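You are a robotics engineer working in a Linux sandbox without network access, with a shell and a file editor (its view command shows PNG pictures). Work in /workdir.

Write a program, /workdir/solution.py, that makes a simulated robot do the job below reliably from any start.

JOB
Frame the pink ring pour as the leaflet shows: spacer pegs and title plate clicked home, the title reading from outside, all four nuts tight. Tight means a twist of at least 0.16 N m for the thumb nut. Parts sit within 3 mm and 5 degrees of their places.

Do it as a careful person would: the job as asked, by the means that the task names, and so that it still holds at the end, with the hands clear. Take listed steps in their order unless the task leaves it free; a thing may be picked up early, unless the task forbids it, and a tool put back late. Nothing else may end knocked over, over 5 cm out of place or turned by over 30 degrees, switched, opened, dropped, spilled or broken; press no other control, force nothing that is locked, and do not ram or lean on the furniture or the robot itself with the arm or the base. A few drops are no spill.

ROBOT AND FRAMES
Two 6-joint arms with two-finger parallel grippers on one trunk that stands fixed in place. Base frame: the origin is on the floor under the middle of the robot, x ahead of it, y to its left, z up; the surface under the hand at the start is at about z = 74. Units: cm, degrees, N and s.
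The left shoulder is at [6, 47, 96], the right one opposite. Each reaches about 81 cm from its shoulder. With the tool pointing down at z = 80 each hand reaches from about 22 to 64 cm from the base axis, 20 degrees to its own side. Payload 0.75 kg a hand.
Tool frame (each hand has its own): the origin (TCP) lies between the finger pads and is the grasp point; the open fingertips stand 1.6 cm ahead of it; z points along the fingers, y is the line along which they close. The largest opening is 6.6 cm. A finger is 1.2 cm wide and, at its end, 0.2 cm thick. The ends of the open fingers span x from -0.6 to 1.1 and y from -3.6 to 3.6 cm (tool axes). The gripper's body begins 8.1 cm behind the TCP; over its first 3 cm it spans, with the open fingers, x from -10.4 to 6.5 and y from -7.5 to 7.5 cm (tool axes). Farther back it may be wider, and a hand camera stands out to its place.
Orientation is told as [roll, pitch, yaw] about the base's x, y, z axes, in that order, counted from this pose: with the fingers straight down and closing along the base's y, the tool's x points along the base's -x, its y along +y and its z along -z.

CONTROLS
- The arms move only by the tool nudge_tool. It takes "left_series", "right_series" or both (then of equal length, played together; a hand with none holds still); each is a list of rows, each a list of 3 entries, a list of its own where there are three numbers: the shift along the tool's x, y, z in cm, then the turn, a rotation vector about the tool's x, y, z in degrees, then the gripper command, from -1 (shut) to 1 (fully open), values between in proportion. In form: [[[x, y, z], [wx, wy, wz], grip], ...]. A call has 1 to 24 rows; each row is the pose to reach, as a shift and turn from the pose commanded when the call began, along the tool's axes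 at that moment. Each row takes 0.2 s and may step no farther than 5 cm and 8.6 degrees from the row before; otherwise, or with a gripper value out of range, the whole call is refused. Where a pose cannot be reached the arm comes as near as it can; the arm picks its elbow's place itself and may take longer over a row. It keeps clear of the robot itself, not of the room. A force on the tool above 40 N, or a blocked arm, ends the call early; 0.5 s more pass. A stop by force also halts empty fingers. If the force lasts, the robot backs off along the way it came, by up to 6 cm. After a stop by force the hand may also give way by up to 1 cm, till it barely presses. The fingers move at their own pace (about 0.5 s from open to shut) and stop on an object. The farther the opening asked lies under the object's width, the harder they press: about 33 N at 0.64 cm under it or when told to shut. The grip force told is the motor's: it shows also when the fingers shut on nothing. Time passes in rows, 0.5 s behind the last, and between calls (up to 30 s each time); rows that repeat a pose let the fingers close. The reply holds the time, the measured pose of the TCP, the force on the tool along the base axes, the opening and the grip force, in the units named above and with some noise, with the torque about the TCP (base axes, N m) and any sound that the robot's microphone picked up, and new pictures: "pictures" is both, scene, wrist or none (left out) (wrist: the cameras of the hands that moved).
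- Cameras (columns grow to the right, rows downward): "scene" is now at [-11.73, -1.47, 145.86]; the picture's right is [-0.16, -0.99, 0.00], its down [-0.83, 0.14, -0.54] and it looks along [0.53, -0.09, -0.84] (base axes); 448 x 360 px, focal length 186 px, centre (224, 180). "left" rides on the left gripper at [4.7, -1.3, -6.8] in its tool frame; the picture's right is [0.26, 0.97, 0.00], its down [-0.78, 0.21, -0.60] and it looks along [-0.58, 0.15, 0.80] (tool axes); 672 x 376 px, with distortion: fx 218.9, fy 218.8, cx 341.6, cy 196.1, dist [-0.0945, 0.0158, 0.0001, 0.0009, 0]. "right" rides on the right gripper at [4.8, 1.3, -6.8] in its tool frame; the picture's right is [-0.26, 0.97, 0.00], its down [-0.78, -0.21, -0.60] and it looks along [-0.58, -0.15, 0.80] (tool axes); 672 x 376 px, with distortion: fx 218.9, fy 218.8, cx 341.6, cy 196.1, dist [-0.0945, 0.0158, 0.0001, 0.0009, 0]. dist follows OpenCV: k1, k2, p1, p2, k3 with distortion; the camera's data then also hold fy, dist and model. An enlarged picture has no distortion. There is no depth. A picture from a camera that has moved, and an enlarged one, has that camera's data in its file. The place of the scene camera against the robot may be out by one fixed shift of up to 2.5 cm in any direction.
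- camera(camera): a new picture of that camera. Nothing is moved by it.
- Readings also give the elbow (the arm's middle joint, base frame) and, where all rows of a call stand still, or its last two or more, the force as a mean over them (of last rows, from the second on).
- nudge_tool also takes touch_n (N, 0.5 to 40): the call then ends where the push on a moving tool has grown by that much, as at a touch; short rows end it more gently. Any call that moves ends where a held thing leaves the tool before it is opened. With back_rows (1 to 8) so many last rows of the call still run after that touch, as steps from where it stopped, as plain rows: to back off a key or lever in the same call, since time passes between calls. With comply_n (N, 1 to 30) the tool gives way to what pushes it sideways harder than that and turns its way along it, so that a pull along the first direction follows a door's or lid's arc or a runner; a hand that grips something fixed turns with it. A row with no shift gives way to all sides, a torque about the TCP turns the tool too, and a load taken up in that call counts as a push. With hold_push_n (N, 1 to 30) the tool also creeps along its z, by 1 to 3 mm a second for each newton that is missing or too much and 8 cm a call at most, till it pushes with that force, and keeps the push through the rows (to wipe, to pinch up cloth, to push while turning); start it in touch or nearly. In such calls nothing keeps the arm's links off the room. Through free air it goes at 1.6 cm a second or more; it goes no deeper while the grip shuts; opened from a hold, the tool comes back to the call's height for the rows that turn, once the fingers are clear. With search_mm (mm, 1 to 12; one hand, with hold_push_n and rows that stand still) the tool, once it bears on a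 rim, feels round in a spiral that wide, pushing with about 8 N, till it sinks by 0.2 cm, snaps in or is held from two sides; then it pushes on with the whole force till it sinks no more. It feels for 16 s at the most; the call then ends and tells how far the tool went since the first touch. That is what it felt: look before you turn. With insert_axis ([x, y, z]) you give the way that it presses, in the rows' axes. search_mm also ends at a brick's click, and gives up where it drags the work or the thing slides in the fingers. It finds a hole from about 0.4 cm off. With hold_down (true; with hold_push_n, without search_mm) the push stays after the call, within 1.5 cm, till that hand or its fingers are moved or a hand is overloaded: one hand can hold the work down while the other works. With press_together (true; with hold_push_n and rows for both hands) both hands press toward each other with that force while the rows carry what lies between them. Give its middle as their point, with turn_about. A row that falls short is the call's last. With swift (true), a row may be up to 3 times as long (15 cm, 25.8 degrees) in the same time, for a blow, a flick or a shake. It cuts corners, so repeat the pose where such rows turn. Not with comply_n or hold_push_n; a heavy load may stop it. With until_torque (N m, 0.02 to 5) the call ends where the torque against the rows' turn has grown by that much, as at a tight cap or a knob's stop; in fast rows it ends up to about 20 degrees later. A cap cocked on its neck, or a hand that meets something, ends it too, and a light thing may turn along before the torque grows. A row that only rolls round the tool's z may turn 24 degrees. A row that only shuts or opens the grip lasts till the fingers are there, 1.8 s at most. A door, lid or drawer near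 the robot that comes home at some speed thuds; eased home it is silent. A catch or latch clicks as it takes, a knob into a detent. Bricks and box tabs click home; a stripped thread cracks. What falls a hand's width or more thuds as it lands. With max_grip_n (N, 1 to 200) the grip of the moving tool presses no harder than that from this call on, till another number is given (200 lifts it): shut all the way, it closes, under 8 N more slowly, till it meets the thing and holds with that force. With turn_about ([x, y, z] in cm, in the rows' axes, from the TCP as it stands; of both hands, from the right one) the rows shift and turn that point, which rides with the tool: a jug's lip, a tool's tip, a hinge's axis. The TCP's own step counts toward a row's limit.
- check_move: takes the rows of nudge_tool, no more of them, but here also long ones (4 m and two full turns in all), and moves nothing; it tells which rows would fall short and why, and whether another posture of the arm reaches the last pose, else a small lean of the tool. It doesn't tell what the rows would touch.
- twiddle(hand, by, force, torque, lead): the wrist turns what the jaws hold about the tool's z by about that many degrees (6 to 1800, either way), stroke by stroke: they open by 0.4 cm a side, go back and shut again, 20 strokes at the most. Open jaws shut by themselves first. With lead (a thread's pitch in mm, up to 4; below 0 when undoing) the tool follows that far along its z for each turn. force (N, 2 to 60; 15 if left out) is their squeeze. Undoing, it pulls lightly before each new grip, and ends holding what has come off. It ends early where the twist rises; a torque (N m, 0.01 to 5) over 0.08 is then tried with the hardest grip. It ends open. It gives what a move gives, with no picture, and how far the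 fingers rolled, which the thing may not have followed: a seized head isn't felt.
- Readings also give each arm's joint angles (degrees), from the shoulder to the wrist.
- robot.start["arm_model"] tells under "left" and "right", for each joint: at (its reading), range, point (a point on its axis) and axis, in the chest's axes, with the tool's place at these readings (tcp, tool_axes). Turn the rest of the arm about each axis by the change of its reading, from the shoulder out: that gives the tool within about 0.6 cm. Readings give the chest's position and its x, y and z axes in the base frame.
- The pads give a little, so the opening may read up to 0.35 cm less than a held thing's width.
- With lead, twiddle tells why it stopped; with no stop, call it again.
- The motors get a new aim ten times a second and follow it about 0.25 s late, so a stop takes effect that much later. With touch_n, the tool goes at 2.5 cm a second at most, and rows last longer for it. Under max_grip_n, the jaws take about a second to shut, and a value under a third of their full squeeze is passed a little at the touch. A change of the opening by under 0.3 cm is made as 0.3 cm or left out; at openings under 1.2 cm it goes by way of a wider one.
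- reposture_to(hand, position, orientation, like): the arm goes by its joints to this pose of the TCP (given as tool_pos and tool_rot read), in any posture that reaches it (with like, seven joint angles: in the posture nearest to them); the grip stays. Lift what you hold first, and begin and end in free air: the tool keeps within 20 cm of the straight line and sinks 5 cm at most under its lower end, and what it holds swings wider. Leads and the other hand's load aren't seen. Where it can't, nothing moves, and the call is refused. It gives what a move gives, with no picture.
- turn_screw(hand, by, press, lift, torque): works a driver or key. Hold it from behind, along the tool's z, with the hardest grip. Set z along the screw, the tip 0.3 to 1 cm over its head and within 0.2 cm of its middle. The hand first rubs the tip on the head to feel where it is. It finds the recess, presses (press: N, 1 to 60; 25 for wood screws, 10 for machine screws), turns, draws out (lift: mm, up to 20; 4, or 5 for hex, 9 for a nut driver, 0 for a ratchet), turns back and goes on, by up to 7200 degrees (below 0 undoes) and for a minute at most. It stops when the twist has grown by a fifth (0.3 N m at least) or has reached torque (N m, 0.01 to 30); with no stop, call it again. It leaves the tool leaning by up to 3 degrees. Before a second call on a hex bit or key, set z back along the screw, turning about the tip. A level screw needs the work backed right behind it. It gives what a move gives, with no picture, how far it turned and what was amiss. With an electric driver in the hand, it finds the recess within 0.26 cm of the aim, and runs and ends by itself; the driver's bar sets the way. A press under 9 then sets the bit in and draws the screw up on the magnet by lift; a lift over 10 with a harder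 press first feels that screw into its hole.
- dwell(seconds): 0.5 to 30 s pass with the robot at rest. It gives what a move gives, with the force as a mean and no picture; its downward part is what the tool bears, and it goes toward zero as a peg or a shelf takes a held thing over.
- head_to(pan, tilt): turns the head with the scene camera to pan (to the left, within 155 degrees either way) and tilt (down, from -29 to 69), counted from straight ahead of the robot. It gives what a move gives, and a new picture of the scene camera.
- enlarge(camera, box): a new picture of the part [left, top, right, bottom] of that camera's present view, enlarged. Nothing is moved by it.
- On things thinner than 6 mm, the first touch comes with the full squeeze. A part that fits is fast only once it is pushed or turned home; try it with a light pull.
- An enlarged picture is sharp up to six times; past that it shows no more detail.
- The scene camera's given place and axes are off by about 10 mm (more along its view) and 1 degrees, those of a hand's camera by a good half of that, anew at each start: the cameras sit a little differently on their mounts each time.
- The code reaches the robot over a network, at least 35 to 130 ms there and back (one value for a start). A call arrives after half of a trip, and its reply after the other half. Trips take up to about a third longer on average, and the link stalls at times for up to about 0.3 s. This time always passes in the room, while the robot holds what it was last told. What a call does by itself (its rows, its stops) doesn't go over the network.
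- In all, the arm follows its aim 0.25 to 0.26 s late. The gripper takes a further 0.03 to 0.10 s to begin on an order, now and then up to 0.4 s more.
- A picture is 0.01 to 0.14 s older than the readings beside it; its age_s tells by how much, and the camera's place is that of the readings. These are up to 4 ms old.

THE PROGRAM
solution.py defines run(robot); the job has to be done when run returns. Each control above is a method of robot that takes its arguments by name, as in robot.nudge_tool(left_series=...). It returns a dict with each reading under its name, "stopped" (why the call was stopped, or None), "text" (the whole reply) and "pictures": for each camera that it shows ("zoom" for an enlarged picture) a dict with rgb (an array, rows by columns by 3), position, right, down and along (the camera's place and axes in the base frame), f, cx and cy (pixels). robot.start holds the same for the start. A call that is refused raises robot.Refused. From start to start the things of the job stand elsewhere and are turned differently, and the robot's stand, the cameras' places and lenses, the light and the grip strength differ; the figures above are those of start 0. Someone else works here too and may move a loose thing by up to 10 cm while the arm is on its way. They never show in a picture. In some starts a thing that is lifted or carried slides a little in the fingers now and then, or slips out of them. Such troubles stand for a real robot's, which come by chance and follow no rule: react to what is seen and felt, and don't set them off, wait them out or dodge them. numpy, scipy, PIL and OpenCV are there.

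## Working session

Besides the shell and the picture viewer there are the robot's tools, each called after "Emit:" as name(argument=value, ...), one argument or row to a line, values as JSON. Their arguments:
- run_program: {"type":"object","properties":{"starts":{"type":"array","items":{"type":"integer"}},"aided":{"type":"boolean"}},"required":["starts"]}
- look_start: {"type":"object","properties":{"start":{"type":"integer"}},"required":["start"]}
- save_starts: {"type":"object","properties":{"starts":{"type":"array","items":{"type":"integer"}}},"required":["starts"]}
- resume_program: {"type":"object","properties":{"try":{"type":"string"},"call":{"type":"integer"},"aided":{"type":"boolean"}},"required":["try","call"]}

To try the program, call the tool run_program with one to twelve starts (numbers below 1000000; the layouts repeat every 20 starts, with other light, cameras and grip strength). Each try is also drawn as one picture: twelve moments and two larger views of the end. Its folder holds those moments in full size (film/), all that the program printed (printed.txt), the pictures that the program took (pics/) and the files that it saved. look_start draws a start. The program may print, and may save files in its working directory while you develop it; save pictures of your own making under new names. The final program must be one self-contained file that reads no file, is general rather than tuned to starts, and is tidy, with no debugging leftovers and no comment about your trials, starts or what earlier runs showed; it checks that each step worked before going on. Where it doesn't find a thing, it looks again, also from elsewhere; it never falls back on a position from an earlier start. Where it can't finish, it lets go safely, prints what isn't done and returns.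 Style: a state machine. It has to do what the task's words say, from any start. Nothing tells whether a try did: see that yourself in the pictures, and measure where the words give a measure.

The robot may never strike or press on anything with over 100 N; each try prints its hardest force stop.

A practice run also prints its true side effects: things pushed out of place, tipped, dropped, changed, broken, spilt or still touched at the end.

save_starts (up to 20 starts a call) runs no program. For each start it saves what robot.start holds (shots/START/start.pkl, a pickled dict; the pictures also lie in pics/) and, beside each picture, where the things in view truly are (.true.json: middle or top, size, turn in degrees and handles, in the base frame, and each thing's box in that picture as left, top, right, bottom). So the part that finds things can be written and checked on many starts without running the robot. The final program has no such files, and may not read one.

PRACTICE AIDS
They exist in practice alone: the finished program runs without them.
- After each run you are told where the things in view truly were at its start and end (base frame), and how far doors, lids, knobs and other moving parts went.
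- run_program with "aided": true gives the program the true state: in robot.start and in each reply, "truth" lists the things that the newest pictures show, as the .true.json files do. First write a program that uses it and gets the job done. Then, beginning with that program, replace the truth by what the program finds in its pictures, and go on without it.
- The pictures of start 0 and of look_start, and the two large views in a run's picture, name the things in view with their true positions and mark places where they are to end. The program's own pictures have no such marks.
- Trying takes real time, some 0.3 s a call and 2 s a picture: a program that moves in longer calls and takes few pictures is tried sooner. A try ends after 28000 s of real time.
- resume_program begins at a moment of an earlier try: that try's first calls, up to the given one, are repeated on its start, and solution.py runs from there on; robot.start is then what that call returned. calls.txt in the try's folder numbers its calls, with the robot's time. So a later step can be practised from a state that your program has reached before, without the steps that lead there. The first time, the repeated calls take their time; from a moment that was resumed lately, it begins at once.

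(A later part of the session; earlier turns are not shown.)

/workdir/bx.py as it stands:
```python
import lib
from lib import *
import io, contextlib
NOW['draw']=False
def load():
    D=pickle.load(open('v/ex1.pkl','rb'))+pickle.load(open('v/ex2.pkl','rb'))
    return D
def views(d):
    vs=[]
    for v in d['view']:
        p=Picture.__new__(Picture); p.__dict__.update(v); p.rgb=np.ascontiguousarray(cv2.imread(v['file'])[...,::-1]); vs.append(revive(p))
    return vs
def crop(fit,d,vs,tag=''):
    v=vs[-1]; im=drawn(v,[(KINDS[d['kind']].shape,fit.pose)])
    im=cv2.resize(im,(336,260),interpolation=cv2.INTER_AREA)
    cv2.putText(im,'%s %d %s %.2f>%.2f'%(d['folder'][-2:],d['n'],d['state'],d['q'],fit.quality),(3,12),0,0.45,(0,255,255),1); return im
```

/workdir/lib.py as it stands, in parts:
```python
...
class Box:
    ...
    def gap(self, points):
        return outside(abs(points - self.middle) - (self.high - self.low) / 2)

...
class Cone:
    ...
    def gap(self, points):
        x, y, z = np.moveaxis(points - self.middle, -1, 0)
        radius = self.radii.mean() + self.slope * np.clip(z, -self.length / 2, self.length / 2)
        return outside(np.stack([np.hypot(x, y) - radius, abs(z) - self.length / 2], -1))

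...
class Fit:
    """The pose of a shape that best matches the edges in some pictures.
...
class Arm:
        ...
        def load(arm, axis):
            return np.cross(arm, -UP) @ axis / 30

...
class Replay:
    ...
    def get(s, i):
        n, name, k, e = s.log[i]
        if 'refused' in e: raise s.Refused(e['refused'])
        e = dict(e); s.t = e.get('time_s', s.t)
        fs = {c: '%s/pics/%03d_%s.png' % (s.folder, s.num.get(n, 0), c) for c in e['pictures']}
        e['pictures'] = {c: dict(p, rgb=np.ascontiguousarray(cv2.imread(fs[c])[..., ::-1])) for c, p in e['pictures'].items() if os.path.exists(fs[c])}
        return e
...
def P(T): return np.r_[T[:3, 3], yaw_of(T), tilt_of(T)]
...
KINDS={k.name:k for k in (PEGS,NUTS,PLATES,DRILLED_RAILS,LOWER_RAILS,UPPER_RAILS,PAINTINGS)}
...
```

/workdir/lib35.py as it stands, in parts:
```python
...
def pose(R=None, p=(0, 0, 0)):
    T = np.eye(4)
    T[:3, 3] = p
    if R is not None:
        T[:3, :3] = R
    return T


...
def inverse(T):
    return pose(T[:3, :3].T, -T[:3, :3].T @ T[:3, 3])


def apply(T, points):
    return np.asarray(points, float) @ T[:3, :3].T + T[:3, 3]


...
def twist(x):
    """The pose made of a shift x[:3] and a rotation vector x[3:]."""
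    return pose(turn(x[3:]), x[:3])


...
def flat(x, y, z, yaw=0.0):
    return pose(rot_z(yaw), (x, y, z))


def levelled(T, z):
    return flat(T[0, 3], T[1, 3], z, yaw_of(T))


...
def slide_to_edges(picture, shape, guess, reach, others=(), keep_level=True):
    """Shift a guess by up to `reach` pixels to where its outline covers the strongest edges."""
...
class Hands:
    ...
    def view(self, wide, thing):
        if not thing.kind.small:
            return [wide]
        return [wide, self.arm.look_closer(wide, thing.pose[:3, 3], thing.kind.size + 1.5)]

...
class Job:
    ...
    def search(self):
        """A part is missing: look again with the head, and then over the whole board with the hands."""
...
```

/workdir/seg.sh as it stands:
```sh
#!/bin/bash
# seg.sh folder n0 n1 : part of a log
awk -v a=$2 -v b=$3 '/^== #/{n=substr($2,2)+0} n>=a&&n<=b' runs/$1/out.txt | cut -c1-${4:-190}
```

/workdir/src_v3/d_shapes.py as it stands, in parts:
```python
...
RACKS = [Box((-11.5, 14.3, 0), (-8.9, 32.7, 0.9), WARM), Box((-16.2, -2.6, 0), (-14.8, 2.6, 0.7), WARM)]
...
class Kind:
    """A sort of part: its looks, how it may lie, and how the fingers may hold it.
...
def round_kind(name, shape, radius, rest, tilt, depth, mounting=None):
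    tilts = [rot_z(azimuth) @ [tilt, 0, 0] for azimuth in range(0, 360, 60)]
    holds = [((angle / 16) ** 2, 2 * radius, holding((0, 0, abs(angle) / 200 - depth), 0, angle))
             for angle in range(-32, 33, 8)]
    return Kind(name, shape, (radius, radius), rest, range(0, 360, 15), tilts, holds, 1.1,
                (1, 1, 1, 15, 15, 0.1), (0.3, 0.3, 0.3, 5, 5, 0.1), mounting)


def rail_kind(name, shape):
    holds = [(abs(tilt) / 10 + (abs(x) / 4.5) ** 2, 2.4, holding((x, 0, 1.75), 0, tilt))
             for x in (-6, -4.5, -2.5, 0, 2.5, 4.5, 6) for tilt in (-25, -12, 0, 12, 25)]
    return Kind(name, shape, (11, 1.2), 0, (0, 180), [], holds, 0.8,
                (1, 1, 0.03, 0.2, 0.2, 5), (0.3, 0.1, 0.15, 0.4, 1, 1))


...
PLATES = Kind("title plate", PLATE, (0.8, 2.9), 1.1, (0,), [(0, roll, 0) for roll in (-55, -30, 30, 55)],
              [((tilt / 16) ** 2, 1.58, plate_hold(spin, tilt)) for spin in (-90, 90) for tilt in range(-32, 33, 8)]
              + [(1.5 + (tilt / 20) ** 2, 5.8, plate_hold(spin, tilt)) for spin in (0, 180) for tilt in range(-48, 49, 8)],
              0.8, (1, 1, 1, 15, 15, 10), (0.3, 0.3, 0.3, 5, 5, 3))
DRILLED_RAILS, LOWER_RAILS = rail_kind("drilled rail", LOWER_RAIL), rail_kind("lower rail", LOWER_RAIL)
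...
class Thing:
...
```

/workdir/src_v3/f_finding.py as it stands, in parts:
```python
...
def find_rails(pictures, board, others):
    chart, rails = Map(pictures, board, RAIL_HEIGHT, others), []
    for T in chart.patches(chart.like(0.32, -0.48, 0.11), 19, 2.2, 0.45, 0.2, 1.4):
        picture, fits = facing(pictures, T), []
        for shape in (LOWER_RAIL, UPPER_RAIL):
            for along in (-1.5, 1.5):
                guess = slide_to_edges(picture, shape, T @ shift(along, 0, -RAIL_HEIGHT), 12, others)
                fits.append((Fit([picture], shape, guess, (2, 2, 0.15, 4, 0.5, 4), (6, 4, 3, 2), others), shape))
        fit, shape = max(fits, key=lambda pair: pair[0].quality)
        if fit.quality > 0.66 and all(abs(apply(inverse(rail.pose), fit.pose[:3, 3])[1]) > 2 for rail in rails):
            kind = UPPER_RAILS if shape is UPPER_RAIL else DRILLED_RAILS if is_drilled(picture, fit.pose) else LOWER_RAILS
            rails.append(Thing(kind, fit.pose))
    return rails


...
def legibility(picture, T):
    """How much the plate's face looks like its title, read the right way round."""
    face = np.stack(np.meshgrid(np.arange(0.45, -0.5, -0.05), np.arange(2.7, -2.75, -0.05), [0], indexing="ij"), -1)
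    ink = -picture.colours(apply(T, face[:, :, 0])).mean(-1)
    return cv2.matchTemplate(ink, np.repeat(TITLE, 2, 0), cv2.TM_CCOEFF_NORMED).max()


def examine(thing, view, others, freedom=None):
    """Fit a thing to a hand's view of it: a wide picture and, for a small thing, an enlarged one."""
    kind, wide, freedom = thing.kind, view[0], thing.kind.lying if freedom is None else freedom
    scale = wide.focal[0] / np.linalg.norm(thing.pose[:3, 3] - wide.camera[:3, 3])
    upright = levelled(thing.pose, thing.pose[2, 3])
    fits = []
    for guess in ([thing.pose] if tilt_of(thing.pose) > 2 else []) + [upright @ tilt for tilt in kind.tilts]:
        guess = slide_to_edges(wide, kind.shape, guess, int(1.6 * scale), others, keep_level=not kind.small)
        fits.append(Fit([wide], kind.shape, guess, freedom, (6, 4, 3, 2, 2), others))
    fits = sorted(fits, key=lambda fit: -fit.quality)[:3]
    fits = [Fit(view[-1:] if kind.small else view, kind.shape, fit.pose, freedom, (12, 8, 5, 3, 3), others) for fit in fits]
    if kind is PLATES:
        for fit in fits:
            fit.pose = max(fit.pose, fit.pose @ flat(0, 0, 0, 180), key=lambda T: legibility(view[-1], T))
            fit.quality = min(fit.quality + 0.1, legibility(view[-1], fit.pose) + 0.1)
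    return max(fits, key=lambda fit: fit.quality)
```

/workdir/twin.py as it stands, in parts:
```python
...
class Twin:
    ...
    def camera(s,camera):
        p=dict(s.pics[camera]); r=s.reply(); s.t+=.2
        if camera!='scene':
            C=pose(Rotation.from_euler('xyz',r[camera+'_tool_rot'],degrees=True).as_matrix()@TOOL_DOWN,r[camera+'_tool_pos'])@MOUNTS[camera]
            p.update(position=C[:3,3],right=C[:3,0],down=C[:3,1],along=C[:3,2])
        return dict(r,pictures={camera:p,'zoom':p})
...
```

View /workdir/v/a.png

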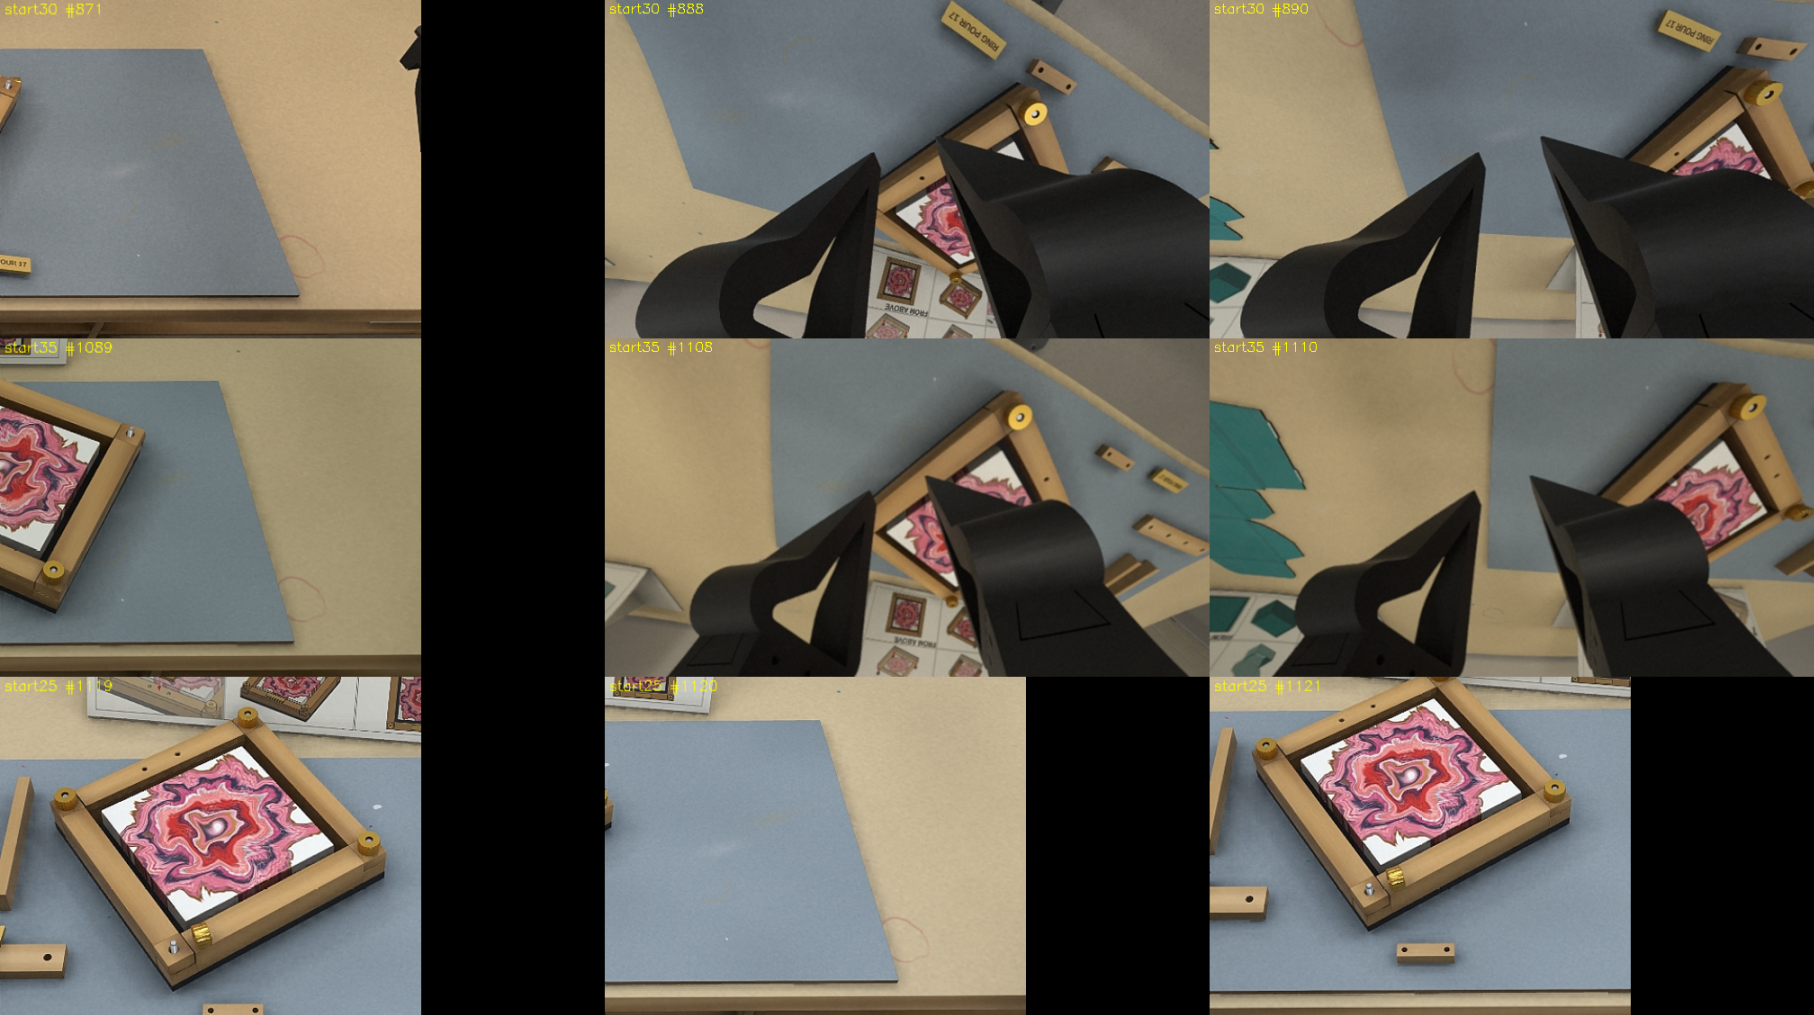

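```bash
cd /workdir && grep -h "out of reach" runs/03[45]_*/out.txt | cut -c1-330 | head; grep -h "measured.*spacer peg" runs/035_start{2,30,34,35,37}*/out.txt | awk '{print $0}' | sed 's/.*peg//' | tr -d '[]' | awk '{print $3, $NF}' | sort -n | tr '\n' ';'; echo; grep -h "measured.*plate" runs/035_*/out.txt | cut -c1-90; grep -h -A1 "heard: snap" runs/035_start2[0-4]/out.txt | head -20; grep -h "heard" runs/035*/out.txt | sed 's/.*heard/heard/' | sort | uniq -c
```

```text
    #262 406s nudge_tool: left hand out of reach, approached as far as the arm can: row 1 (row 1: joint 6 at its end (1 is at the shoulder); short by 1.0 cm and 0.0 degrees)
verify: the left arm was stopped: out of reach
    #264 408s nudge_tool: left hand out of reach, approached as far as the arm can: row 2 (row 2: joint 6 at its end (1 is at the shoulder); short by 2.8 cm and 1.0 degrees)
verify: the left arm was stopped: out of reach
    #266 410s nudge_tool: left hand out of reach, approached as far as the arm can: row 2 (row 2: joint 6 at its end (1 is at the shoulder); short by 2.7 cm and 1.0 degrees)
verify: the left arm was stopped: out of reach
    #268 412s nudge_tool: left hand out of reach, approached as far as the arm can: row 2 (row 2: joint 6 at its end (1 is at the shoulder); short by 2.6 cm and 1.0 degrees)
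verify: the left arm was stopped: out of reach
    #371 599s nudge_tool: left hand out of reach, approached as far as the arm can: row 3 (row 3: joint 2 at its end (1 is at the shoulder); short by 0.4 cm and 1.0 degrees)
turn_frame: the left arm was stopped: out of reach
0. True;0. True;0.01 True;0.01 True;0.02 True;0.02 True;0.02 True;0.03 True;0.03 True;0.03 True;0.03 True;0.04 True;0.04 True;0.04 True;0.04 True;0.05 True;0.05 True;0.05 True;0.05 True;0.05 True;0.06 True;0.06 True;0.06 True;0.06 True;0.06 True;0.07 True;0.07 True;0.07 True;0.07 True;0.08 True;0.08 True;0.08 True;0.08 True;0.09 True;0.09 True;0.09 True;0.1 True;0.1 True;0.11 True;0.12 True;0.14 True;0.15 True;0.15 True;0.15 True;0.32 False;0.42 False;0.63 False;
  measured #1008 title plate [-0.03  0.02  0.05 -0.07  0.47] fast False
  measured #1022 title plate [-0.01  0.01 -0.05 -0.02  1.33] fast True
  measured #1138 title plate [0.02 0.06 0.1  0.14 0.21] fast False
  measured #1152 title plate [ 0.03  0.02 -0.04 -0.    1.21] fast True
  measured #1107 title plate [-0.02  0.07  0.15 -0.3   0.7 ] fast False
  measured #1122 title plate [-0.03  0.07 -0.07 -0.23  1.76] fast True
  measured #1069 title plate [ 0.01 -0.07  0.12 -0.45  0.49] fast False
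  measured #1086 title plate [ 0.07 -0.06 -0.04  0.18  3.96] fast True
  measured #1210 title plate [-0.    0.13  0.07 -0.24  0.63] fast False
  measured #1232 title plate [-0.02  0.14 -0.1   0.24  1.72] fast True
  measured #1022 title plate [ 0.02 -0.14  0.18 -0.    0.64] fast False
  measured #1037 title plate [ 0.08  0.1  -0.06 -0.02  5.96] fast True
    #76 128s nudge_tool: heard: snap
== #79 133s verify
--
    #106 168s nudge_tool: heard: snap
== #109 173s verify
--
    #178 282s nudge_tool: heard: snap
== #181 287s verify
--
    #232 364s nudge_tool: heard: snap
== #235 369s verify
--
    #1016 1695s nudge_tool: heard: snap
== #1018 1699s verify
--
    #82 140s nudge_tool: heard: snap
== #85 145s verify
--
    #108 176s nudge_tool: heard: snap
== #111 181s verify
     52 heard: snap
```

```bash
cd /workdir && grep "measured.*spacer peg.*False" runs/035_start{2,30,34,35,37}*/out.txt; grep -h -B1 "stopped: out of reach" runs/035_*/out.txt | cut -c1-300; python3 - <<'E'
from lib import *
for f in ('035_start21','035_start38'):
  for n,name,k,e in pickle.load(open('runs/%s/log.pkl'%f,'rb')):
    if 'out of reach' in e.get('text',''): print(f,n,len(list(k.values())[0]),[l for l in e['text'].split('\n') if 'reach' in l])
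E
```

```text
runs/035_start29/out.txt:  measured #120 spacer peg [ 0.18 -0.32  0.42 -0.74 14.56] fast False
runs/035_start29/out.txt:  measured #224 spacer peg [ 0.05 -0.21  0.32 -0.08  9.61] fast False
runs/035_start37/out.txt:  measured #167 spacer peg [-0.87  0.57  0.63  7.28 32.9 ] fast False
    #187 292s nudge_tool: left hand out of reach, approached as far as the arm can: row 18 (row 18: the arm would meet the robot's body; short by 0.6 cm and 0.0 degrees)
take: the left arm was stopped: out of reach
--
    #1197 1603s nudge_tool: left hand out of reach, approached as far as the arm can: row 2 (row 2: joint 2 at its end (1 is at the shoulder); short by 0.7 cm and 1.0 degrees)
insert: the left arm was stopped: out of reach
035_start21 187 21 ["left hand out of reach, approached as far as the arm can: row 18 (row 18: the arm would meet the robot's body; short by 0.6 cm and 0.0 degrees)"]
035_start38 1197 4 ['left hand out of reach, approached as far as the arm can: row 2 (row 2: joint 2 at its end (1 is at the shoulder); short by 0.7 cm and 1.0 degrees)']
```

```bash
cd /workdir && ./seg.sh 035_start29 90 150 | grep -v "watch\|plan" | head -32; ./seg.sh 035_start29 200 226 | grep -v "watch\|plan" | head -16;  ./seg.sh 035_start37 135 170 | grep -v "watch\|plan" | head -22
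```

```text
== #94 151s insert
  locate #98 [47.54 -5.89 75.8   0.16  0.12] d [-0.1   0.07 -0.02  0.12  0.02  0.05]
  held #98 True [   0.24   -0.05    1.13  -22.15 -170.59    0.03] w 2.43
    bring #99 h 1.68 -> 1.76 F [ 4.8 -6.1 -0.1]
  lineup 0.65 #106 tip [43.35 -1.68 76.8 ] miss [-0.01 -0.01 -0.2 ] rot [ 0.31 -0.04 -0.09] F [ 2.8 -3.6  4.5] w 2.43
    bring #107 h 0.75 -> 0.65 F [ 0.5 -0.8  4.8]
    rub #108 r 0.22 tip [43.55 -1.98 76.63] F [ 5.2 -5.7  6.3]
== #117 186s verify
  locate #119 [47.55 -5.88 75.79  0.14  0.08] d [-0.08  0.07 -0.03  0.05  0.06  0.02]
  examine spacer peg #120 q 0.92 [43.48 -1.96 77.02 -0.59 14.64] (was [43.29 -1.64 76.6   0.14  0.08]) 0.2s
  measured #120 spacer peg [ 0.18 -0.32  0.42 -0.74 14.56] fast False
== #120 186s take
  examine spacer peg #124 q 0.83 [43.5  -2.03 77.02  0.01 14.55] (was [43.48 -1.96 77.02 -0.59 14.64]) 0.2s
  grasp right #129 tip [43.46 -1.95 76.57] miss [ 0.01 -0.06  0.2 ] rot [0.26 0.39 0.11] F [-4.6 -5.7  1.7] w 2.43
== #130 205s insert
  locate #134 [47.51 -6.   75.75  0.25  0.16] d [-0.09 -0.03 -0.07 -0.16  0.01  0.  ]
  held #134 True [   0.15    0.02    1.19  -21.43 -162.91    2.14] w 2.43
    bring #135 h 1.45 -> 1.28 F [ 4.   4.7 -1.4]
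  lineup 0.89 #142 tip [43.23 -1.74 77.01] miss [-0.03  0.03 -0.32] rot [ 0.39  0.09 -0.04] F [1.7 1.7 0.8] w 2.43
    bring #143 h 0.75 -> 0.74 F [-4.7 -7.3  2.9]
    rub #144 r 0.22 tip [43.38 -1.62 76.76] F [-2.2 -3.6  6.4]
    #147 230s nudge_tool: heard: snap
== #150 235s verify
  locate #152 [47.58 -5.88 75.72 -0.05  0.11] d [-0.08 -0.04 -0.1  -0.11 -0.   -0.03]
  examine spacer peg #153 q 0.92 [43.32 -1.66 76.58  0.07  0.47] (was [43.34 -1.63 76.51 -0.05  0.11]) 0.2s
  measured #153 spacer peg [-0.02 -0.03  0.07  0.12  0.52] fast True
== #201 306s insert
  locate #206 [47.61 -5.81 75.82 -0.05  0.11] d [-0.07  0.04 -0.    0.1   0.05 -0.01]
  held #206 True [   0.11   -0.02    0.99  130.91 -102.42  -31.83] w 2.45
    bring #207 h 1.81 -> 1.94 F [-8.1 10.   0.8]
  lineup 0.97 #210 tip [52.01 -1.57 76.98] miss [0.01 0.03 0.05] rot [ 0.24 -0.66 -0.02] F [-6.8  8.1  1.8] w 2.45
    bring #211 h 0.75 -> 0.84 F [-4.5  7.1  1.6]
    rub #212 r 0.22 tip [52.06 -1.76 76.63] F [-9.1 10.3  4.3]
== #221 343s verify
  locate #223 [47.59 -5.86 75.83 -0.09  0.14] d [-0.1   0.02  0.01  0.07  0.12  0.02]
  examine spacer peg #224 q 0.93 [51.9  -1.83 76.94 -0.17  9.73] (was [51.84 -1.62 76.63 -0.09  0.14]) 0.2s
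  measured #224 spacer peg [ 0.05 -0.21  0.32 -0.08  9.61] fast False
== #224 343s take
  examine spacer peg #228 q 0.84 [51.88 -1.87 76.94  0.14 10.  ] (was [51.9  -1.83 76.94 -0.17  9.73]) 0.2s
  grasp right #235 tip [51.92 -1.8  76.46] miss [ 0.06 -0.02  0.07] rot [-0.28 -0.22 -0.04] F [-1.  -1.1  2.2] w 2.43
== #138 220s insert
  locate #142 [47.06 -6.69 75.82 -0.75  0.07] d [-0.01  0.04  0.05 -0.05 -0.06 -0.  ]
  held #142 True [   0.03    0.02    1.24   79.12 -137.18  -16.76] w 2.44
    bring #143 h 1.71 -> 1.96 F [1.2 0.8 2.7]
  lineup 1.01 #153 tip [ 51.19 -10.89  77.22] miss [-0.02  0.14 -0.24] rot [ 0.2  -0.09 -0.11] F [0.7 0.2 1.1] w 2.44
    bring #154 h 0.75 -> 0.84 F [-0.4 -0.5  1.7]
    rub #155 r 0.22 tip [ 51.36 -10.52  76.91] F [-2.4 -2.4  4.3]
== #164 259s verify
  locate #166 [47.04 -6.69 75.78 -0.73  0.05] d [-0.04  0.04  0.02 -0.05 -0.03  0.01]
  examine spacer peg #167 q 0.84 [ 50.37 -10.41  77.22   6.58  32.92] (was [ 51.23 -10.99  76.59  -0.73   0.05]) 0.2s
  measured #167 spacer peg [-0.87  0.57  0.63  7.28 32.9 ] fast False
== #167 259s take
  examine spacer peg #170 q 0.92 [ 50.36 -10.42  77.21  12.11  32.84] (was [ 50.37 -10.41  77.22   6.58  32.92]) 0.2s
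  grasp right #177 tip [ 50.71 -10.46  76.69] miss [ 0.02 -0.08  0.01] rot [-0.54 -0.5  -0.18] F [-5.3 -5.6  1.1] w 2.45
```

```bash
cd /workdir && cat > st2.py <<'E'
import re,glob,sys,numpy as np
np.set_printoptions(precision=2,suppress=True)
num=lambda s:np.array([float(x) for x in re.findall(r'-?\d+\.\d*',s)])
out=[]
for f in sorted(glob.glob('runs/%s_start*/out.txt'%sys.argv[1])):
    if '38' in f: continue
    L=open(f).read().split('\n')
    for i,l in enumerate(L):
        if 'h 0.75 ->' in l:
            lu=num(L[i-1]); ru=num(L[i+1]); n0=int(re.search(r'#(\d+)',L[i+1]).group(1))
            sn=int(re.search(r'#(\d+)',L[i+2]).group(1))-n0 if 'snap' in L[i+2] else -1
            m=[x for x in L[i:i+40] if 'measured' in x][0]
            out.append((lu[0]+ru[3]-lu[3],'%s #%d %s lu %.2f bring %.2f rub %.2f slid %.2f snap %d'%(f[14:16],n0,m.split()[2],lu[0],num(l)[1],lu[0]+ru[3]-lu[3],np.hypot(*(ru[1:3]-lu[1:3])),sn)))
for o in sorted(out): print(o[1])
E
python3 st2.py 035
```

```text
37 #1010 title lu 0.84 bring 0.59 rub 0.14 slid 0.14 snap -1
34 #1198 title lu 0.66 bring 0.65 rub 0.25 slid 0.14 snap -1
20 #996 title lu 0.81 bring 0.71 rub 0.28 slid 0.05 snap -1
24 #1095 title lu 1.05 bring 0.82 rub 0.34 slid 0.14 snap -1
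29 #1057 title lu 0.98 bring 0.89 rub 0.38 slid 0.10 snap -1
29 #108 spacer lu 0.65 bring 0.65 rub 0.48 slid 0.36 snap -1
22 #111 spacer lu 0.97 bring 0.78 rub 0.50 slid 0.22 snap 3
37 #194 spacer lu 0.69 bring 0.69 rub 0.50 slid 0.03 snap 2
35 #138 spacer lu 0.97 bring 0.70 rub 0.53 slid 0.04 snap 3
37 #83 spacer lu 0.56 bring 0.60 rub 0.53 slid 0.43 snap 3
21 #79 spacer lu 0.83 bring 0.81 rub 0.54 slid 0.04 snap 3
22 #80 spacer lu 0.79 bring 0.78 rub 0.57 slid 0.04 snap 3
26 #173 spacer lu 0.59 bring 0.58 rub 0.57 slid 0.34 snap 3
30 #127 spacer lu 0.83 bring 0.86 rub 0.57 slid 0.15 snap 3
35 #73 spacer lu 0.90 bring 0.70 rub 0.57 slid 0.05 snap 3
21 #105 spacer lu 1.07 bring 0.72 rub 0.58 slid 0.06 snap 3
25 #107 spacer lu 0.64 bring 0.64 rub 0.58 slid 0.03 snap 3
20 #103 spacer lu 0.94 bring 0.80 rub 0.59 slid 0.01 snap 3
21 #173 spacer lu 0.95 bring 0.82 rub 0.59 slid 0.06 snap 3
35 #108 spacer lu 0.64 bring 0.63 rub 0.59 slid 0.24 snap 4
24 #74 spacer lu 1.14 bring 0.84 rub 0.60 slid 0.05 snap 3
25 #139 spacer lu 0.83 bring 0.80 rub 0.60 slid 0.10 snap 3
20 #176 spacer lu 0.84 bring 0.77 rub 0.60 slid 0.06 snap 2
24 #214 spacer lu 1.03 bring 0.82 rub 0.61 slid 0.33 snap 3
25 #76 spacer lu 0.91 bring 0.88 rub 0.61 slid 0.01 snap 3
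29 #212 spacer lu 0.97 bring 0.84 rub 0.62 slid 0.20 snap -1
29 #74 spacer lu 0.97 bring 0.87 rub 0.62 slid 0.12 snap 3
22 #167 spacer lu 1.03 bring 0.82 rub 0.62 slid 0.07 snap 2
26 #249 spacer lu 0.93 bring 0.89 rub 0.62 slid 0.09 snap 3
26 #77 spacer lu 0.79 bring 0.78 rub 0.62 slid 0.14 snap 3
20 #73 spacer lu 1.06 bring 0.86 rub 0.63 slid 0.01 snap 3
24 #159 spacer lu 0.96 bring 0.85 rub 0.63 slid 0.03 snap 3
26 #109 spacer lu 1.03 bring 1.02 rub 0.63 slid 0.09 snap 3
35 #171 spacer lu 1.16 bring 0.80 rub 0.63 slid 0.09 snap 3
20 #229 spacer lu 0.78 bring 0.74 rub 0.63 slid 0.19 snap 3
29 #177 spacer lu 0.84 bring 0.83 rub 0.63 slid 0.23 snap 4
21 #220 spacer lu 0.96 bring 0.87 rub 0.64 slid 0.03 snap 3
22 #224 spacer lu 0.99 bring 0.84 rub 0.64 slid 0.14 snap 4
24 #107 spacer lu 0.83 bring 0.82 rub 0.64 slid 0.04 snap 3
29 #144 spacer lu 0.89 bring 0.74 rub 0.64 slid 0.19 snap 3
30 #213 spacer lu 0.77 bring 0.76 rub 0.64 slid 0.19 snap 3
30 #76 spacer lu 0.97 bring 0.95 rub 0.64 slid 0.06 snap 3
34 #178 spacer lu 1.14 bring 0.93 rub 0.64 slid 0.15 snap 3
37 #117 spacer lu 0.95 bring 0.80 rub 0.64 slid 0.09 snap 5
37 #228 spacer lu 0.99 bring 0.91 rub 0.65 slid 0.15 snap 3
29 #250 spacer lu 0.83 bring 0.76 rub 0.66 slid 0.28 snap 4
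30 #160 spacer lu 1.04 bring 0.83 rub 0.66 slid 0.06 snap 3
25 #196 spacer lu 0.93 bring 0.82 rub 0.67 slid 0.12 snap 3
34 #81 spacer lu 0.98 bring 0.81 rub 0.69 slid 0.14 snap 3
37 #155 spacer lu 1.01 bring 0.84 rub 0.70 slid 0.41 snap -1
34 #146 spacer lu 0.96 bring 0.87 rub 0.71 slid 0.04 snap 2
34 #113 spacer lu 1.00 bring 0.90 rub 0.73 slid 0.13 snap 2
21 #1126 title lu 1.00 bring 0.96 rub 0.90 slid 0.36 snap -1
```

```bash
cd /workdir && python3 - <<'E'
import re
def sub(f,a,b,n=1):
    s=open('src/'+f).read(); assert s.count(a)>=1,(f,a); open('src/'+f,'w').write(s.replace(a,b,n))
# ---- examine
s=open('src/f_finding.py').read()
i=s.index('def examine(')
s=s[:i]+'''def examine(thing, view, others, freedom=None):
    """Fit a thing to a hand's view of it: a wide picture and, for a small thing, an enlarged one."""
    kind, freedom = thing.kind, thing.kind.lying if freedom is None else freedom
    upright, rng = levelled(thing.pose, thing.pose[2, 3]), np.random.default_rng(0)

    def slid(guess, picture):
        scale = picture.focal[0] / np.linalg.norm(guess[:3, 3] - picture.camera[:3, 3])
        return slide_to_edges(picture, kind.shape, guess, int(1.5 * scale), others, keep_level=not kind.small)

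    def refined(guess):
        fit = Fit(view[-1:] if kind.small else view, kind.shape, guess, freedom, (12, 8, 5, 3, 3), others)
        if kind is PLATES:
            fit.pose = max(fit.pose, fit.pose @ flat(0, 0, 0, 180), key=lambda T: legibility(view[-1], T))
            fit.quality = min(fit.quality, legibility(view[-1], fit.pose)) + 0.1
        fit.quality *= min(fit.count / 45, 1)
        return fit

    def shaken(guess):
        return guess @ twist(rng.normal(size=6) * np.minimum(freedom, [0.3] * 3 + [15] * 3) * 0.7)

    def ranked(fits):
        return sorted(fits, key=lambda fit: -fit.quality)

    guesses = [thing.pose] + [upright @ tilt for tilt in kind.tilts]
    rough = ranked(Fit(view[:1], kind.shape, slid(T, view[0]), freedom, (6, 4, 3, 2, 2), others) for T in guesses)
    fits = ranked(map(refined, [thing.pose] + [fit.pose for fit in rough[:3]]))
    for k in range(20):
        if fits[0].quality < 0.85:
            fresh = slid(shaken(guesses[k % len(guesses)]), view[-1])
            fits = ranked(fits + [refined(fresh), refined(shaken(fits[k % 2].pose))])
    return fits[0]


'''
open('src/f_finding.py','w').write(s)
sub('f_finding.py','''        if fit.quality > 0.66 and all(abs(apply(inverse(rail.pose), fit.pose[:3, 3])[1]) > 2 for rail in rails):
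''','''        is_rack = np.mean(RACKS[0].gap(apply(inverse(board) @ fit.pose, LOWER_RAILS.footprint)) < 0.5) > 0.4
        is_new = all(abs(apply(inverse(rail.pose), fit.pose[:3, 3])[1]) > 2 for rail in rails)
        if fit.quality > 0.66 and is_new and not is_rack:
''')
sub('d_shapes.py','''    return Kind(name, shape, (11, 1.2), 0, (0, 180), [], holds, 0.8,''','''    return Kind(name, shape, (11, 1.2), 0, (0, 180), [(-9, 0, 0), (9, 0, 0)], holds, 0.8,''')
E
./mk.sh && cat > t31.py <<'E'
from bx import *
if __name__=='__main__':
    D=load(); k=int(sys.argv[1]); out=[]
    for d in D[k::2]:
        vs=views(d); t=time.process_time()
        with contextlib.redirect_stdout(io.StringIO()):
            fit=lib.examine(Thing(KINDS[d['kind']],d['pose']),vs,d['others'],d['freedom'])
        t=time.process_time()-t
        moved=np.linalg.norm(fit.pose[:3,3]-d['got'][:3,3]); ang=np.degrees(np.arccos(min(1,fit.pose[:3,2]@d['got'][:3,2])))
        if fit.quality<0.8 or (d['q']>0.8 and (moved>0.2 or ang>5)): print(d['folder'][-2:],d['n'],d['state'],d['kind'],'%.2f -> %.2f n %d'%(d['q'],fit.quality,fit.count),P(fit.pose),'old',P(d['got']),'%.1fs'%t)
E
python3 t31.py 0 > v/o0.txt & python3 t31.py 1 > v/o1.txt; wait; cat v/o0.txt v/o1.txt | sort
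```

```text
20 116 relay spacer peg 0.29 -> 0.24 n 79 [36.95 21.35 77.12  3.08 20.62] old [37.   21.58 76.76 -0.22 11.78] 1.3s
20 141 relay spacer peg 0.40 -> 0.63 n 68 [30.41  0.17 77.61 90.85  1.64] old [30.34 -2.04 78.4  81.63 46.72] 1.0s
20 514 take upper rail 0.86 -> 0.91 n 138 [ 48.3  -33.56  74.46  -0.56   8.99] old [ 48.37 -33.15  74.44  -0.58   0.06] 0.2s
20 834 verify thumb nut 0.97 -> 0.90 n 62 [ 53.91 -24.76  79.7  178.22   5.32] old [  53.98  -24.76   79.5  -179.77    2.78] 0.2s
21 1152 verify title plate 0.80 -> 0.80 n 77 [ 41.95  12.94  79.01 -77.03   1.15] old [ 41.95  12.94  79.01 -77.03   1.19] 1.1s
21 117 take spacer peg 0.17 -> 0.26 n 86 [27.27 49.55 76.25  0.44 89.23] old [27.27 49.8  76.28  1.12 21.01] 1.4s
21 128 take spacer peg 0.64 -> 0.64 n 77 [34.48 45.41 76.13  2.08 27.94] old [34.48 45.41 76.13  2.09 27.95] 1.4s
21 544 take upper rail 0.92 -> 0.93 n 187 [ 38.81  -8.81  74.64 135.56   9.03] old [ 38.48  -9.07  74.64 135.59   0.07] 0.2s
22 190 take spacer peg 0.67 -> 0.69 n 54 [ 34.71  21.38  75.93 -11.61  48.63] old [ 34.61  21.35  76.02 -13.06  51.02] 1.5s
22 313 make_room upper rail 0.64 -> 0.71 n 171 [ 36.94  13.64  74.66 -89.91  10.73] old [ 36.39  15.05  74.73 -90.42   0.1 ] 1.1s
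22 334 make_room upper rail 0.69 -> 0.71 n 174 [ 36.43  15.27  74.72 -90.43   0.12] old [ 36.95  12.58  74.68 -89.85  10.29] 1.1s
22 354 make_room upper rail 0.61 -> 0.71 n 250 [ 37.1   13.65  74.51 -90.56  11.73] old [ 36.44  15.61  74.75 -90.57   0.19] 1.2s
22 376 make_room upper rail 0.78 -> 0.80 n 128 [ 37.1   13.71  74.72 -90.78   8.55] old [ 37.31  13.7   74.72 -90.7   13.05] 1.0s
24 975 relay thumb nut 0.66 -> 0.67 n 60 [ 34.9  -44.39  77.12  15.2    1.26] old [ 34.91 -44.39  77.09  14.48   4.06] 0.9s
25 649 verify thumb nut 0.42 -> 0.77 n 78 [ 42.39   5.1   79.81 172.01  52.33] old [  42.5     5.73   80.1  -175.58   16.81] 1.1s
25 658 verify thumb nut 0.42 -> 0.45 n 76 [ 42.52   5.29  80.51 177.42  20.14] old [ 42.48   5.34  80.47 179.32  10.38] 1.1s
29 812 verify thumb nut 0.93 -> 0.87 n 61 [34.96 -4.6  79.8  46.61  6.02] old [34.98 -4.58 79.72 46.67  0.63] 0.2s
29 940 take thumb nut 0.71 -> 0.76 n 76 [ 59.37 -44.97  75.58  -0.14  17.35] old [ 59.37 -44.97  75.55   1.34  17.43] 1.2s
30 136 verify spacer peg 0.79 -> 0.80 n 84 [42.19 -6.55 76.54 -0.24  0.83] old [42.19 -6.55 76.54 -0.27  0.83] 1.4s
30 768 verify thumb nut 0.82 -> 0.93 n 59 [ 52.89 -24.69  79.56 177.51   1.27] old [ 52.88 -24.69  79.6  177.24   8.26] 0.2s
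30 858 verify thumb nut 0.29 -> 0.43 n 58 [ 52.38 -22.47  79.1   61.06  14.83] old [ 52.07 -23.05  79.22  60.52  13.37] 1.2s
30 863 verify thumb nut 0.26 -> 0.38 n 36 [ 51.59 -23.34  78.44  56.25  58.78] old [ 52.51 -23.96  78.88  55.99  31.44] 1.2s
30 867 verify thumb nut 0.38 -> 0.52 n 58 [ 53.54 -23.39  77.4   57.44  33.48] old [ 53.68 -22.84  79.43  59.96  19.33] 1.2s
34 276 make_room title plate 0.24 -> 0.29 n 107 [  33.78    2.52   74.5  -169.42   80.43] old [ 33.51   2.4   74.88 -19.19  60.38] 1.2s
35 1076 verify thumb nut 0.32 -> 0.33 n 70 [ 55.52 -21.25  79.4  -31.48  36.1 ] old [ 55.08 -21.91  79.45 -25.88  21.33] 1.1s
35 1081 verify thumb nut 0.31 -> 0.52 n 54 [ 58.41 -22.62  73.06 -19.56  47.35] old [ 56.03 -22.38  78.49 -25.16  26.49] 1.2s
35 1085 verify thumb nut 0.32 -> 0.47 n 44 [ 56.46 -22.67  76.11 -31.93  57.46] old [ 55.19 -22.08  79.65 -31.09  33.12] 1.1s
37 990 take title plate 0.84 -> 0.87 n 117 [ 30.45   9.93  75.72 -45.02   5.81] old [ 30.4    9.89  75.73 -44.97   0.4 ] 1.3s
```

```bash
cd /workdir && python3 - <<'E'
def sub(f,a,b,n=1):
    s=open('src/'+f).read(); assert s.count(a)>=1,(f,a); open('src/'+f,'w').write(s.replace(a,b,n))
sub('d_shapes.py','[(-9, 0, 0), (9, 0, 0)]','[]')
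sub('d_shapes.py','for azimuth in range(0, 360, 60)]','for azimuth in range(0, 360, 30)]')
sub('f_finding.py','''    for k in range(20):
        if fits[0].quality < 0.85:
            fresh = slid(shaken(guesses[k % len(guesses)]), view[-1])
            fits = ranked(fits + [refined(fresh), refined(shaken(fits[k % 2].pose))])
''','''    for k, guess in enumerate(guesses + [shaken(guesses[k % len(guesses)]) for k in range(14)]):
        if fits[0].quality < 0.88:
            fits = ranked(fits + [refined(slid(guess, view[-1])), refined(shaken(fits[k % 2].pose))])
''')
E
./mk.sh; python3 t31.py 0 > v/o0.txt & python3 t31.py 1 > v/o1.txt; wait; cat v/o0.txt v/o1.txt | sort
```

```text
20 116 relay spacer peg 0.29 -> 0.25 n 92 [37.01 21.5  76.71 -3.55  8.8 ] old [37.   21.58 76.76 -0.22 11.78] 2.0s
20 141 relay spacer peg 0.40 -> 0.63 n 67 [30.41  0.18 77.61 90.25  1.57] old [30.34 -2.04 78.4  81.63 46.72] 1.5s
20 305 take drilled rail 0.58 -> 0.74 n 181 [ 47.68 -50.95  74.51  -8.2    5.82] old [ 47.58 -50.82  74.52  -8.61   3.18] 0.8s
20 834 verify thumb nut 0.97 -> 0.90 n 62 [ 53.91 -24.76  79.7  178.22   5.32] old [  53.98  -24.76   79.5  -179.77    2.78] 0.3s
21 117 take spacer peg 0.17 -> 0.26 n 89 [27.33 49.42 77.66 -3.29 52.6 ] old [27.27 49.8  76.28  1.12 21.01] 2.0s
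22 313 make_room upper rail 0.64 -> 0.73 n 166 [ 37.    13.55  74.6  -90.    11.28] old [ 36.39  15.05  74.73 -90.42   0.1 ] 0.8s
22 334 make_room upper rail 0.69 -> 0.71 n 153 [ 36.96  13.58  74.67 -89.89  10.48] old [ 36.95  12.58  74.68 -89.85  10.29] 0.8s
22 354 make_room upper rail 0.61 -> 0.66 n 244 [ 37.01  13.01  74.63 -90.3   10.68] old [ 36.44  15.61  74.75 -90.57   0.19] 0.9s
22 376 make_room upper rail 0.78 -> 0.79 n 129 [ 37.32  13.74  74.71 -90.74  13.12] old [ 37.31  13.7   74.72 -90.7   13.05] 0.8s
24 1078 take title plate 0.86 -> 0.89 n 117 [ 37.1  -26.5   75.82 -45.26   7.52] old [ 37.1  -26.5   75.8  -45.29   1.42] 0.6s
24 975 relay thumb nut 0.66 -> 0.66 n 58 [ 34.91 -44.39  77.08  13.56   4.05] old [ 34.91 -44.39  77.09  14.48   4.06] 1.3s
25 649 verify thumb nut 0.42 -> 0.49 n 76 [  42.74    5.65   80.44 -178.7     8.64] old [  42.5     5.73   80.1  -175.58   16.81] 1.7s
25 654 verify thumb nut 0.49 -> 0.50 n 50 [ 42.9    5.5   79.13 177.64  11.44] old [  42.98    5.52   79.59 -179.72   23.89] 1.9s
25 658 verify thumb nut 0.42 -> 0.45 n 64 [  42.4     5.7    79.56 -170.16   36.9 ] old [ 42.48   5.34  80.47 179.32  10.38] 1.8s
29 940 take thumb nut 0.71 -> 0.76 n 76 [ 59.37 -44.97  75.58  -0.11  17.33] old [ 59.37 -44.97  75.55   1.34  17.43] 1.9s
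30 768 verify thumb nut 0.82 -> 0.97 n 60 [ 52.89 -24.69  79.56 177.71   1.06] old [ 52.88 -24.69  79.6  177.24   8.26] 0.3s
30 858 verify thumb nut 0.29 -> 0.43 n 58 [ 52.38 -22.47  79.1   61.06  14.83] old [ 52.07 -23.05  79.22  60.52  13.37] 1.7s
30 863 verify thumb nut 0.26 -> 0.37 n 57 [ 51.34 -23.27  79.13  55.97  35.02] old [ 52.51 -23.96  78.88  55.99  31.44] 1.9s
30 867 verify thumb nut 0.38 -> 0.53 n 47 [ 53.65 -23.28  78.01  64.49  53.38] old [ 53.68 -22.84  79.43  59.96  19.33] 1.7s
34 1210 verify title plate 0.79 -> 0.80 n 86 [ 36.75  -5.68  79.12 -14.79   0.76] old [ 36.75  -5.68  79.12 -14.79   0.62] 1.3s
34 276 make_room title plate 0.24 -> 0.24 n 107 [ 34.05   2.19  73.89 174.29  49.21] old [ 33.51   2.4   74.88 -19.19  60.38] 1.3s
35 1076 verify thumb nut 0.32 -> 0.40 n 73 [ 55.92 -20.79  82.54 -26.01  17.11] old [ 55.08 -21.91  79.45 -25.88  21.33] 1.7s
35 1081 verify thumb nut 0.31 -> 0.64 n 55 [ 58.39 -22.58  73.01 -20.72  49.59] old [ 56.03 -22.38  78.49 -25.16  26.49] 1.6s
35 1085 verify thumb nut 0.32 -> 0.38 n 72 [ 55.13 -21.54  80.22 -31.84  28.58] old [ 55.19 -22.08  79.65 -31.09  33.12] 1.8s
35 475 take upper rail 0.74 -> 0.80 n 263 [ 53.63 -17.75  74.52   0.31   1.39] old [ 53.59 -17.68  74.59   0.26   0.17] 0.8s
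```

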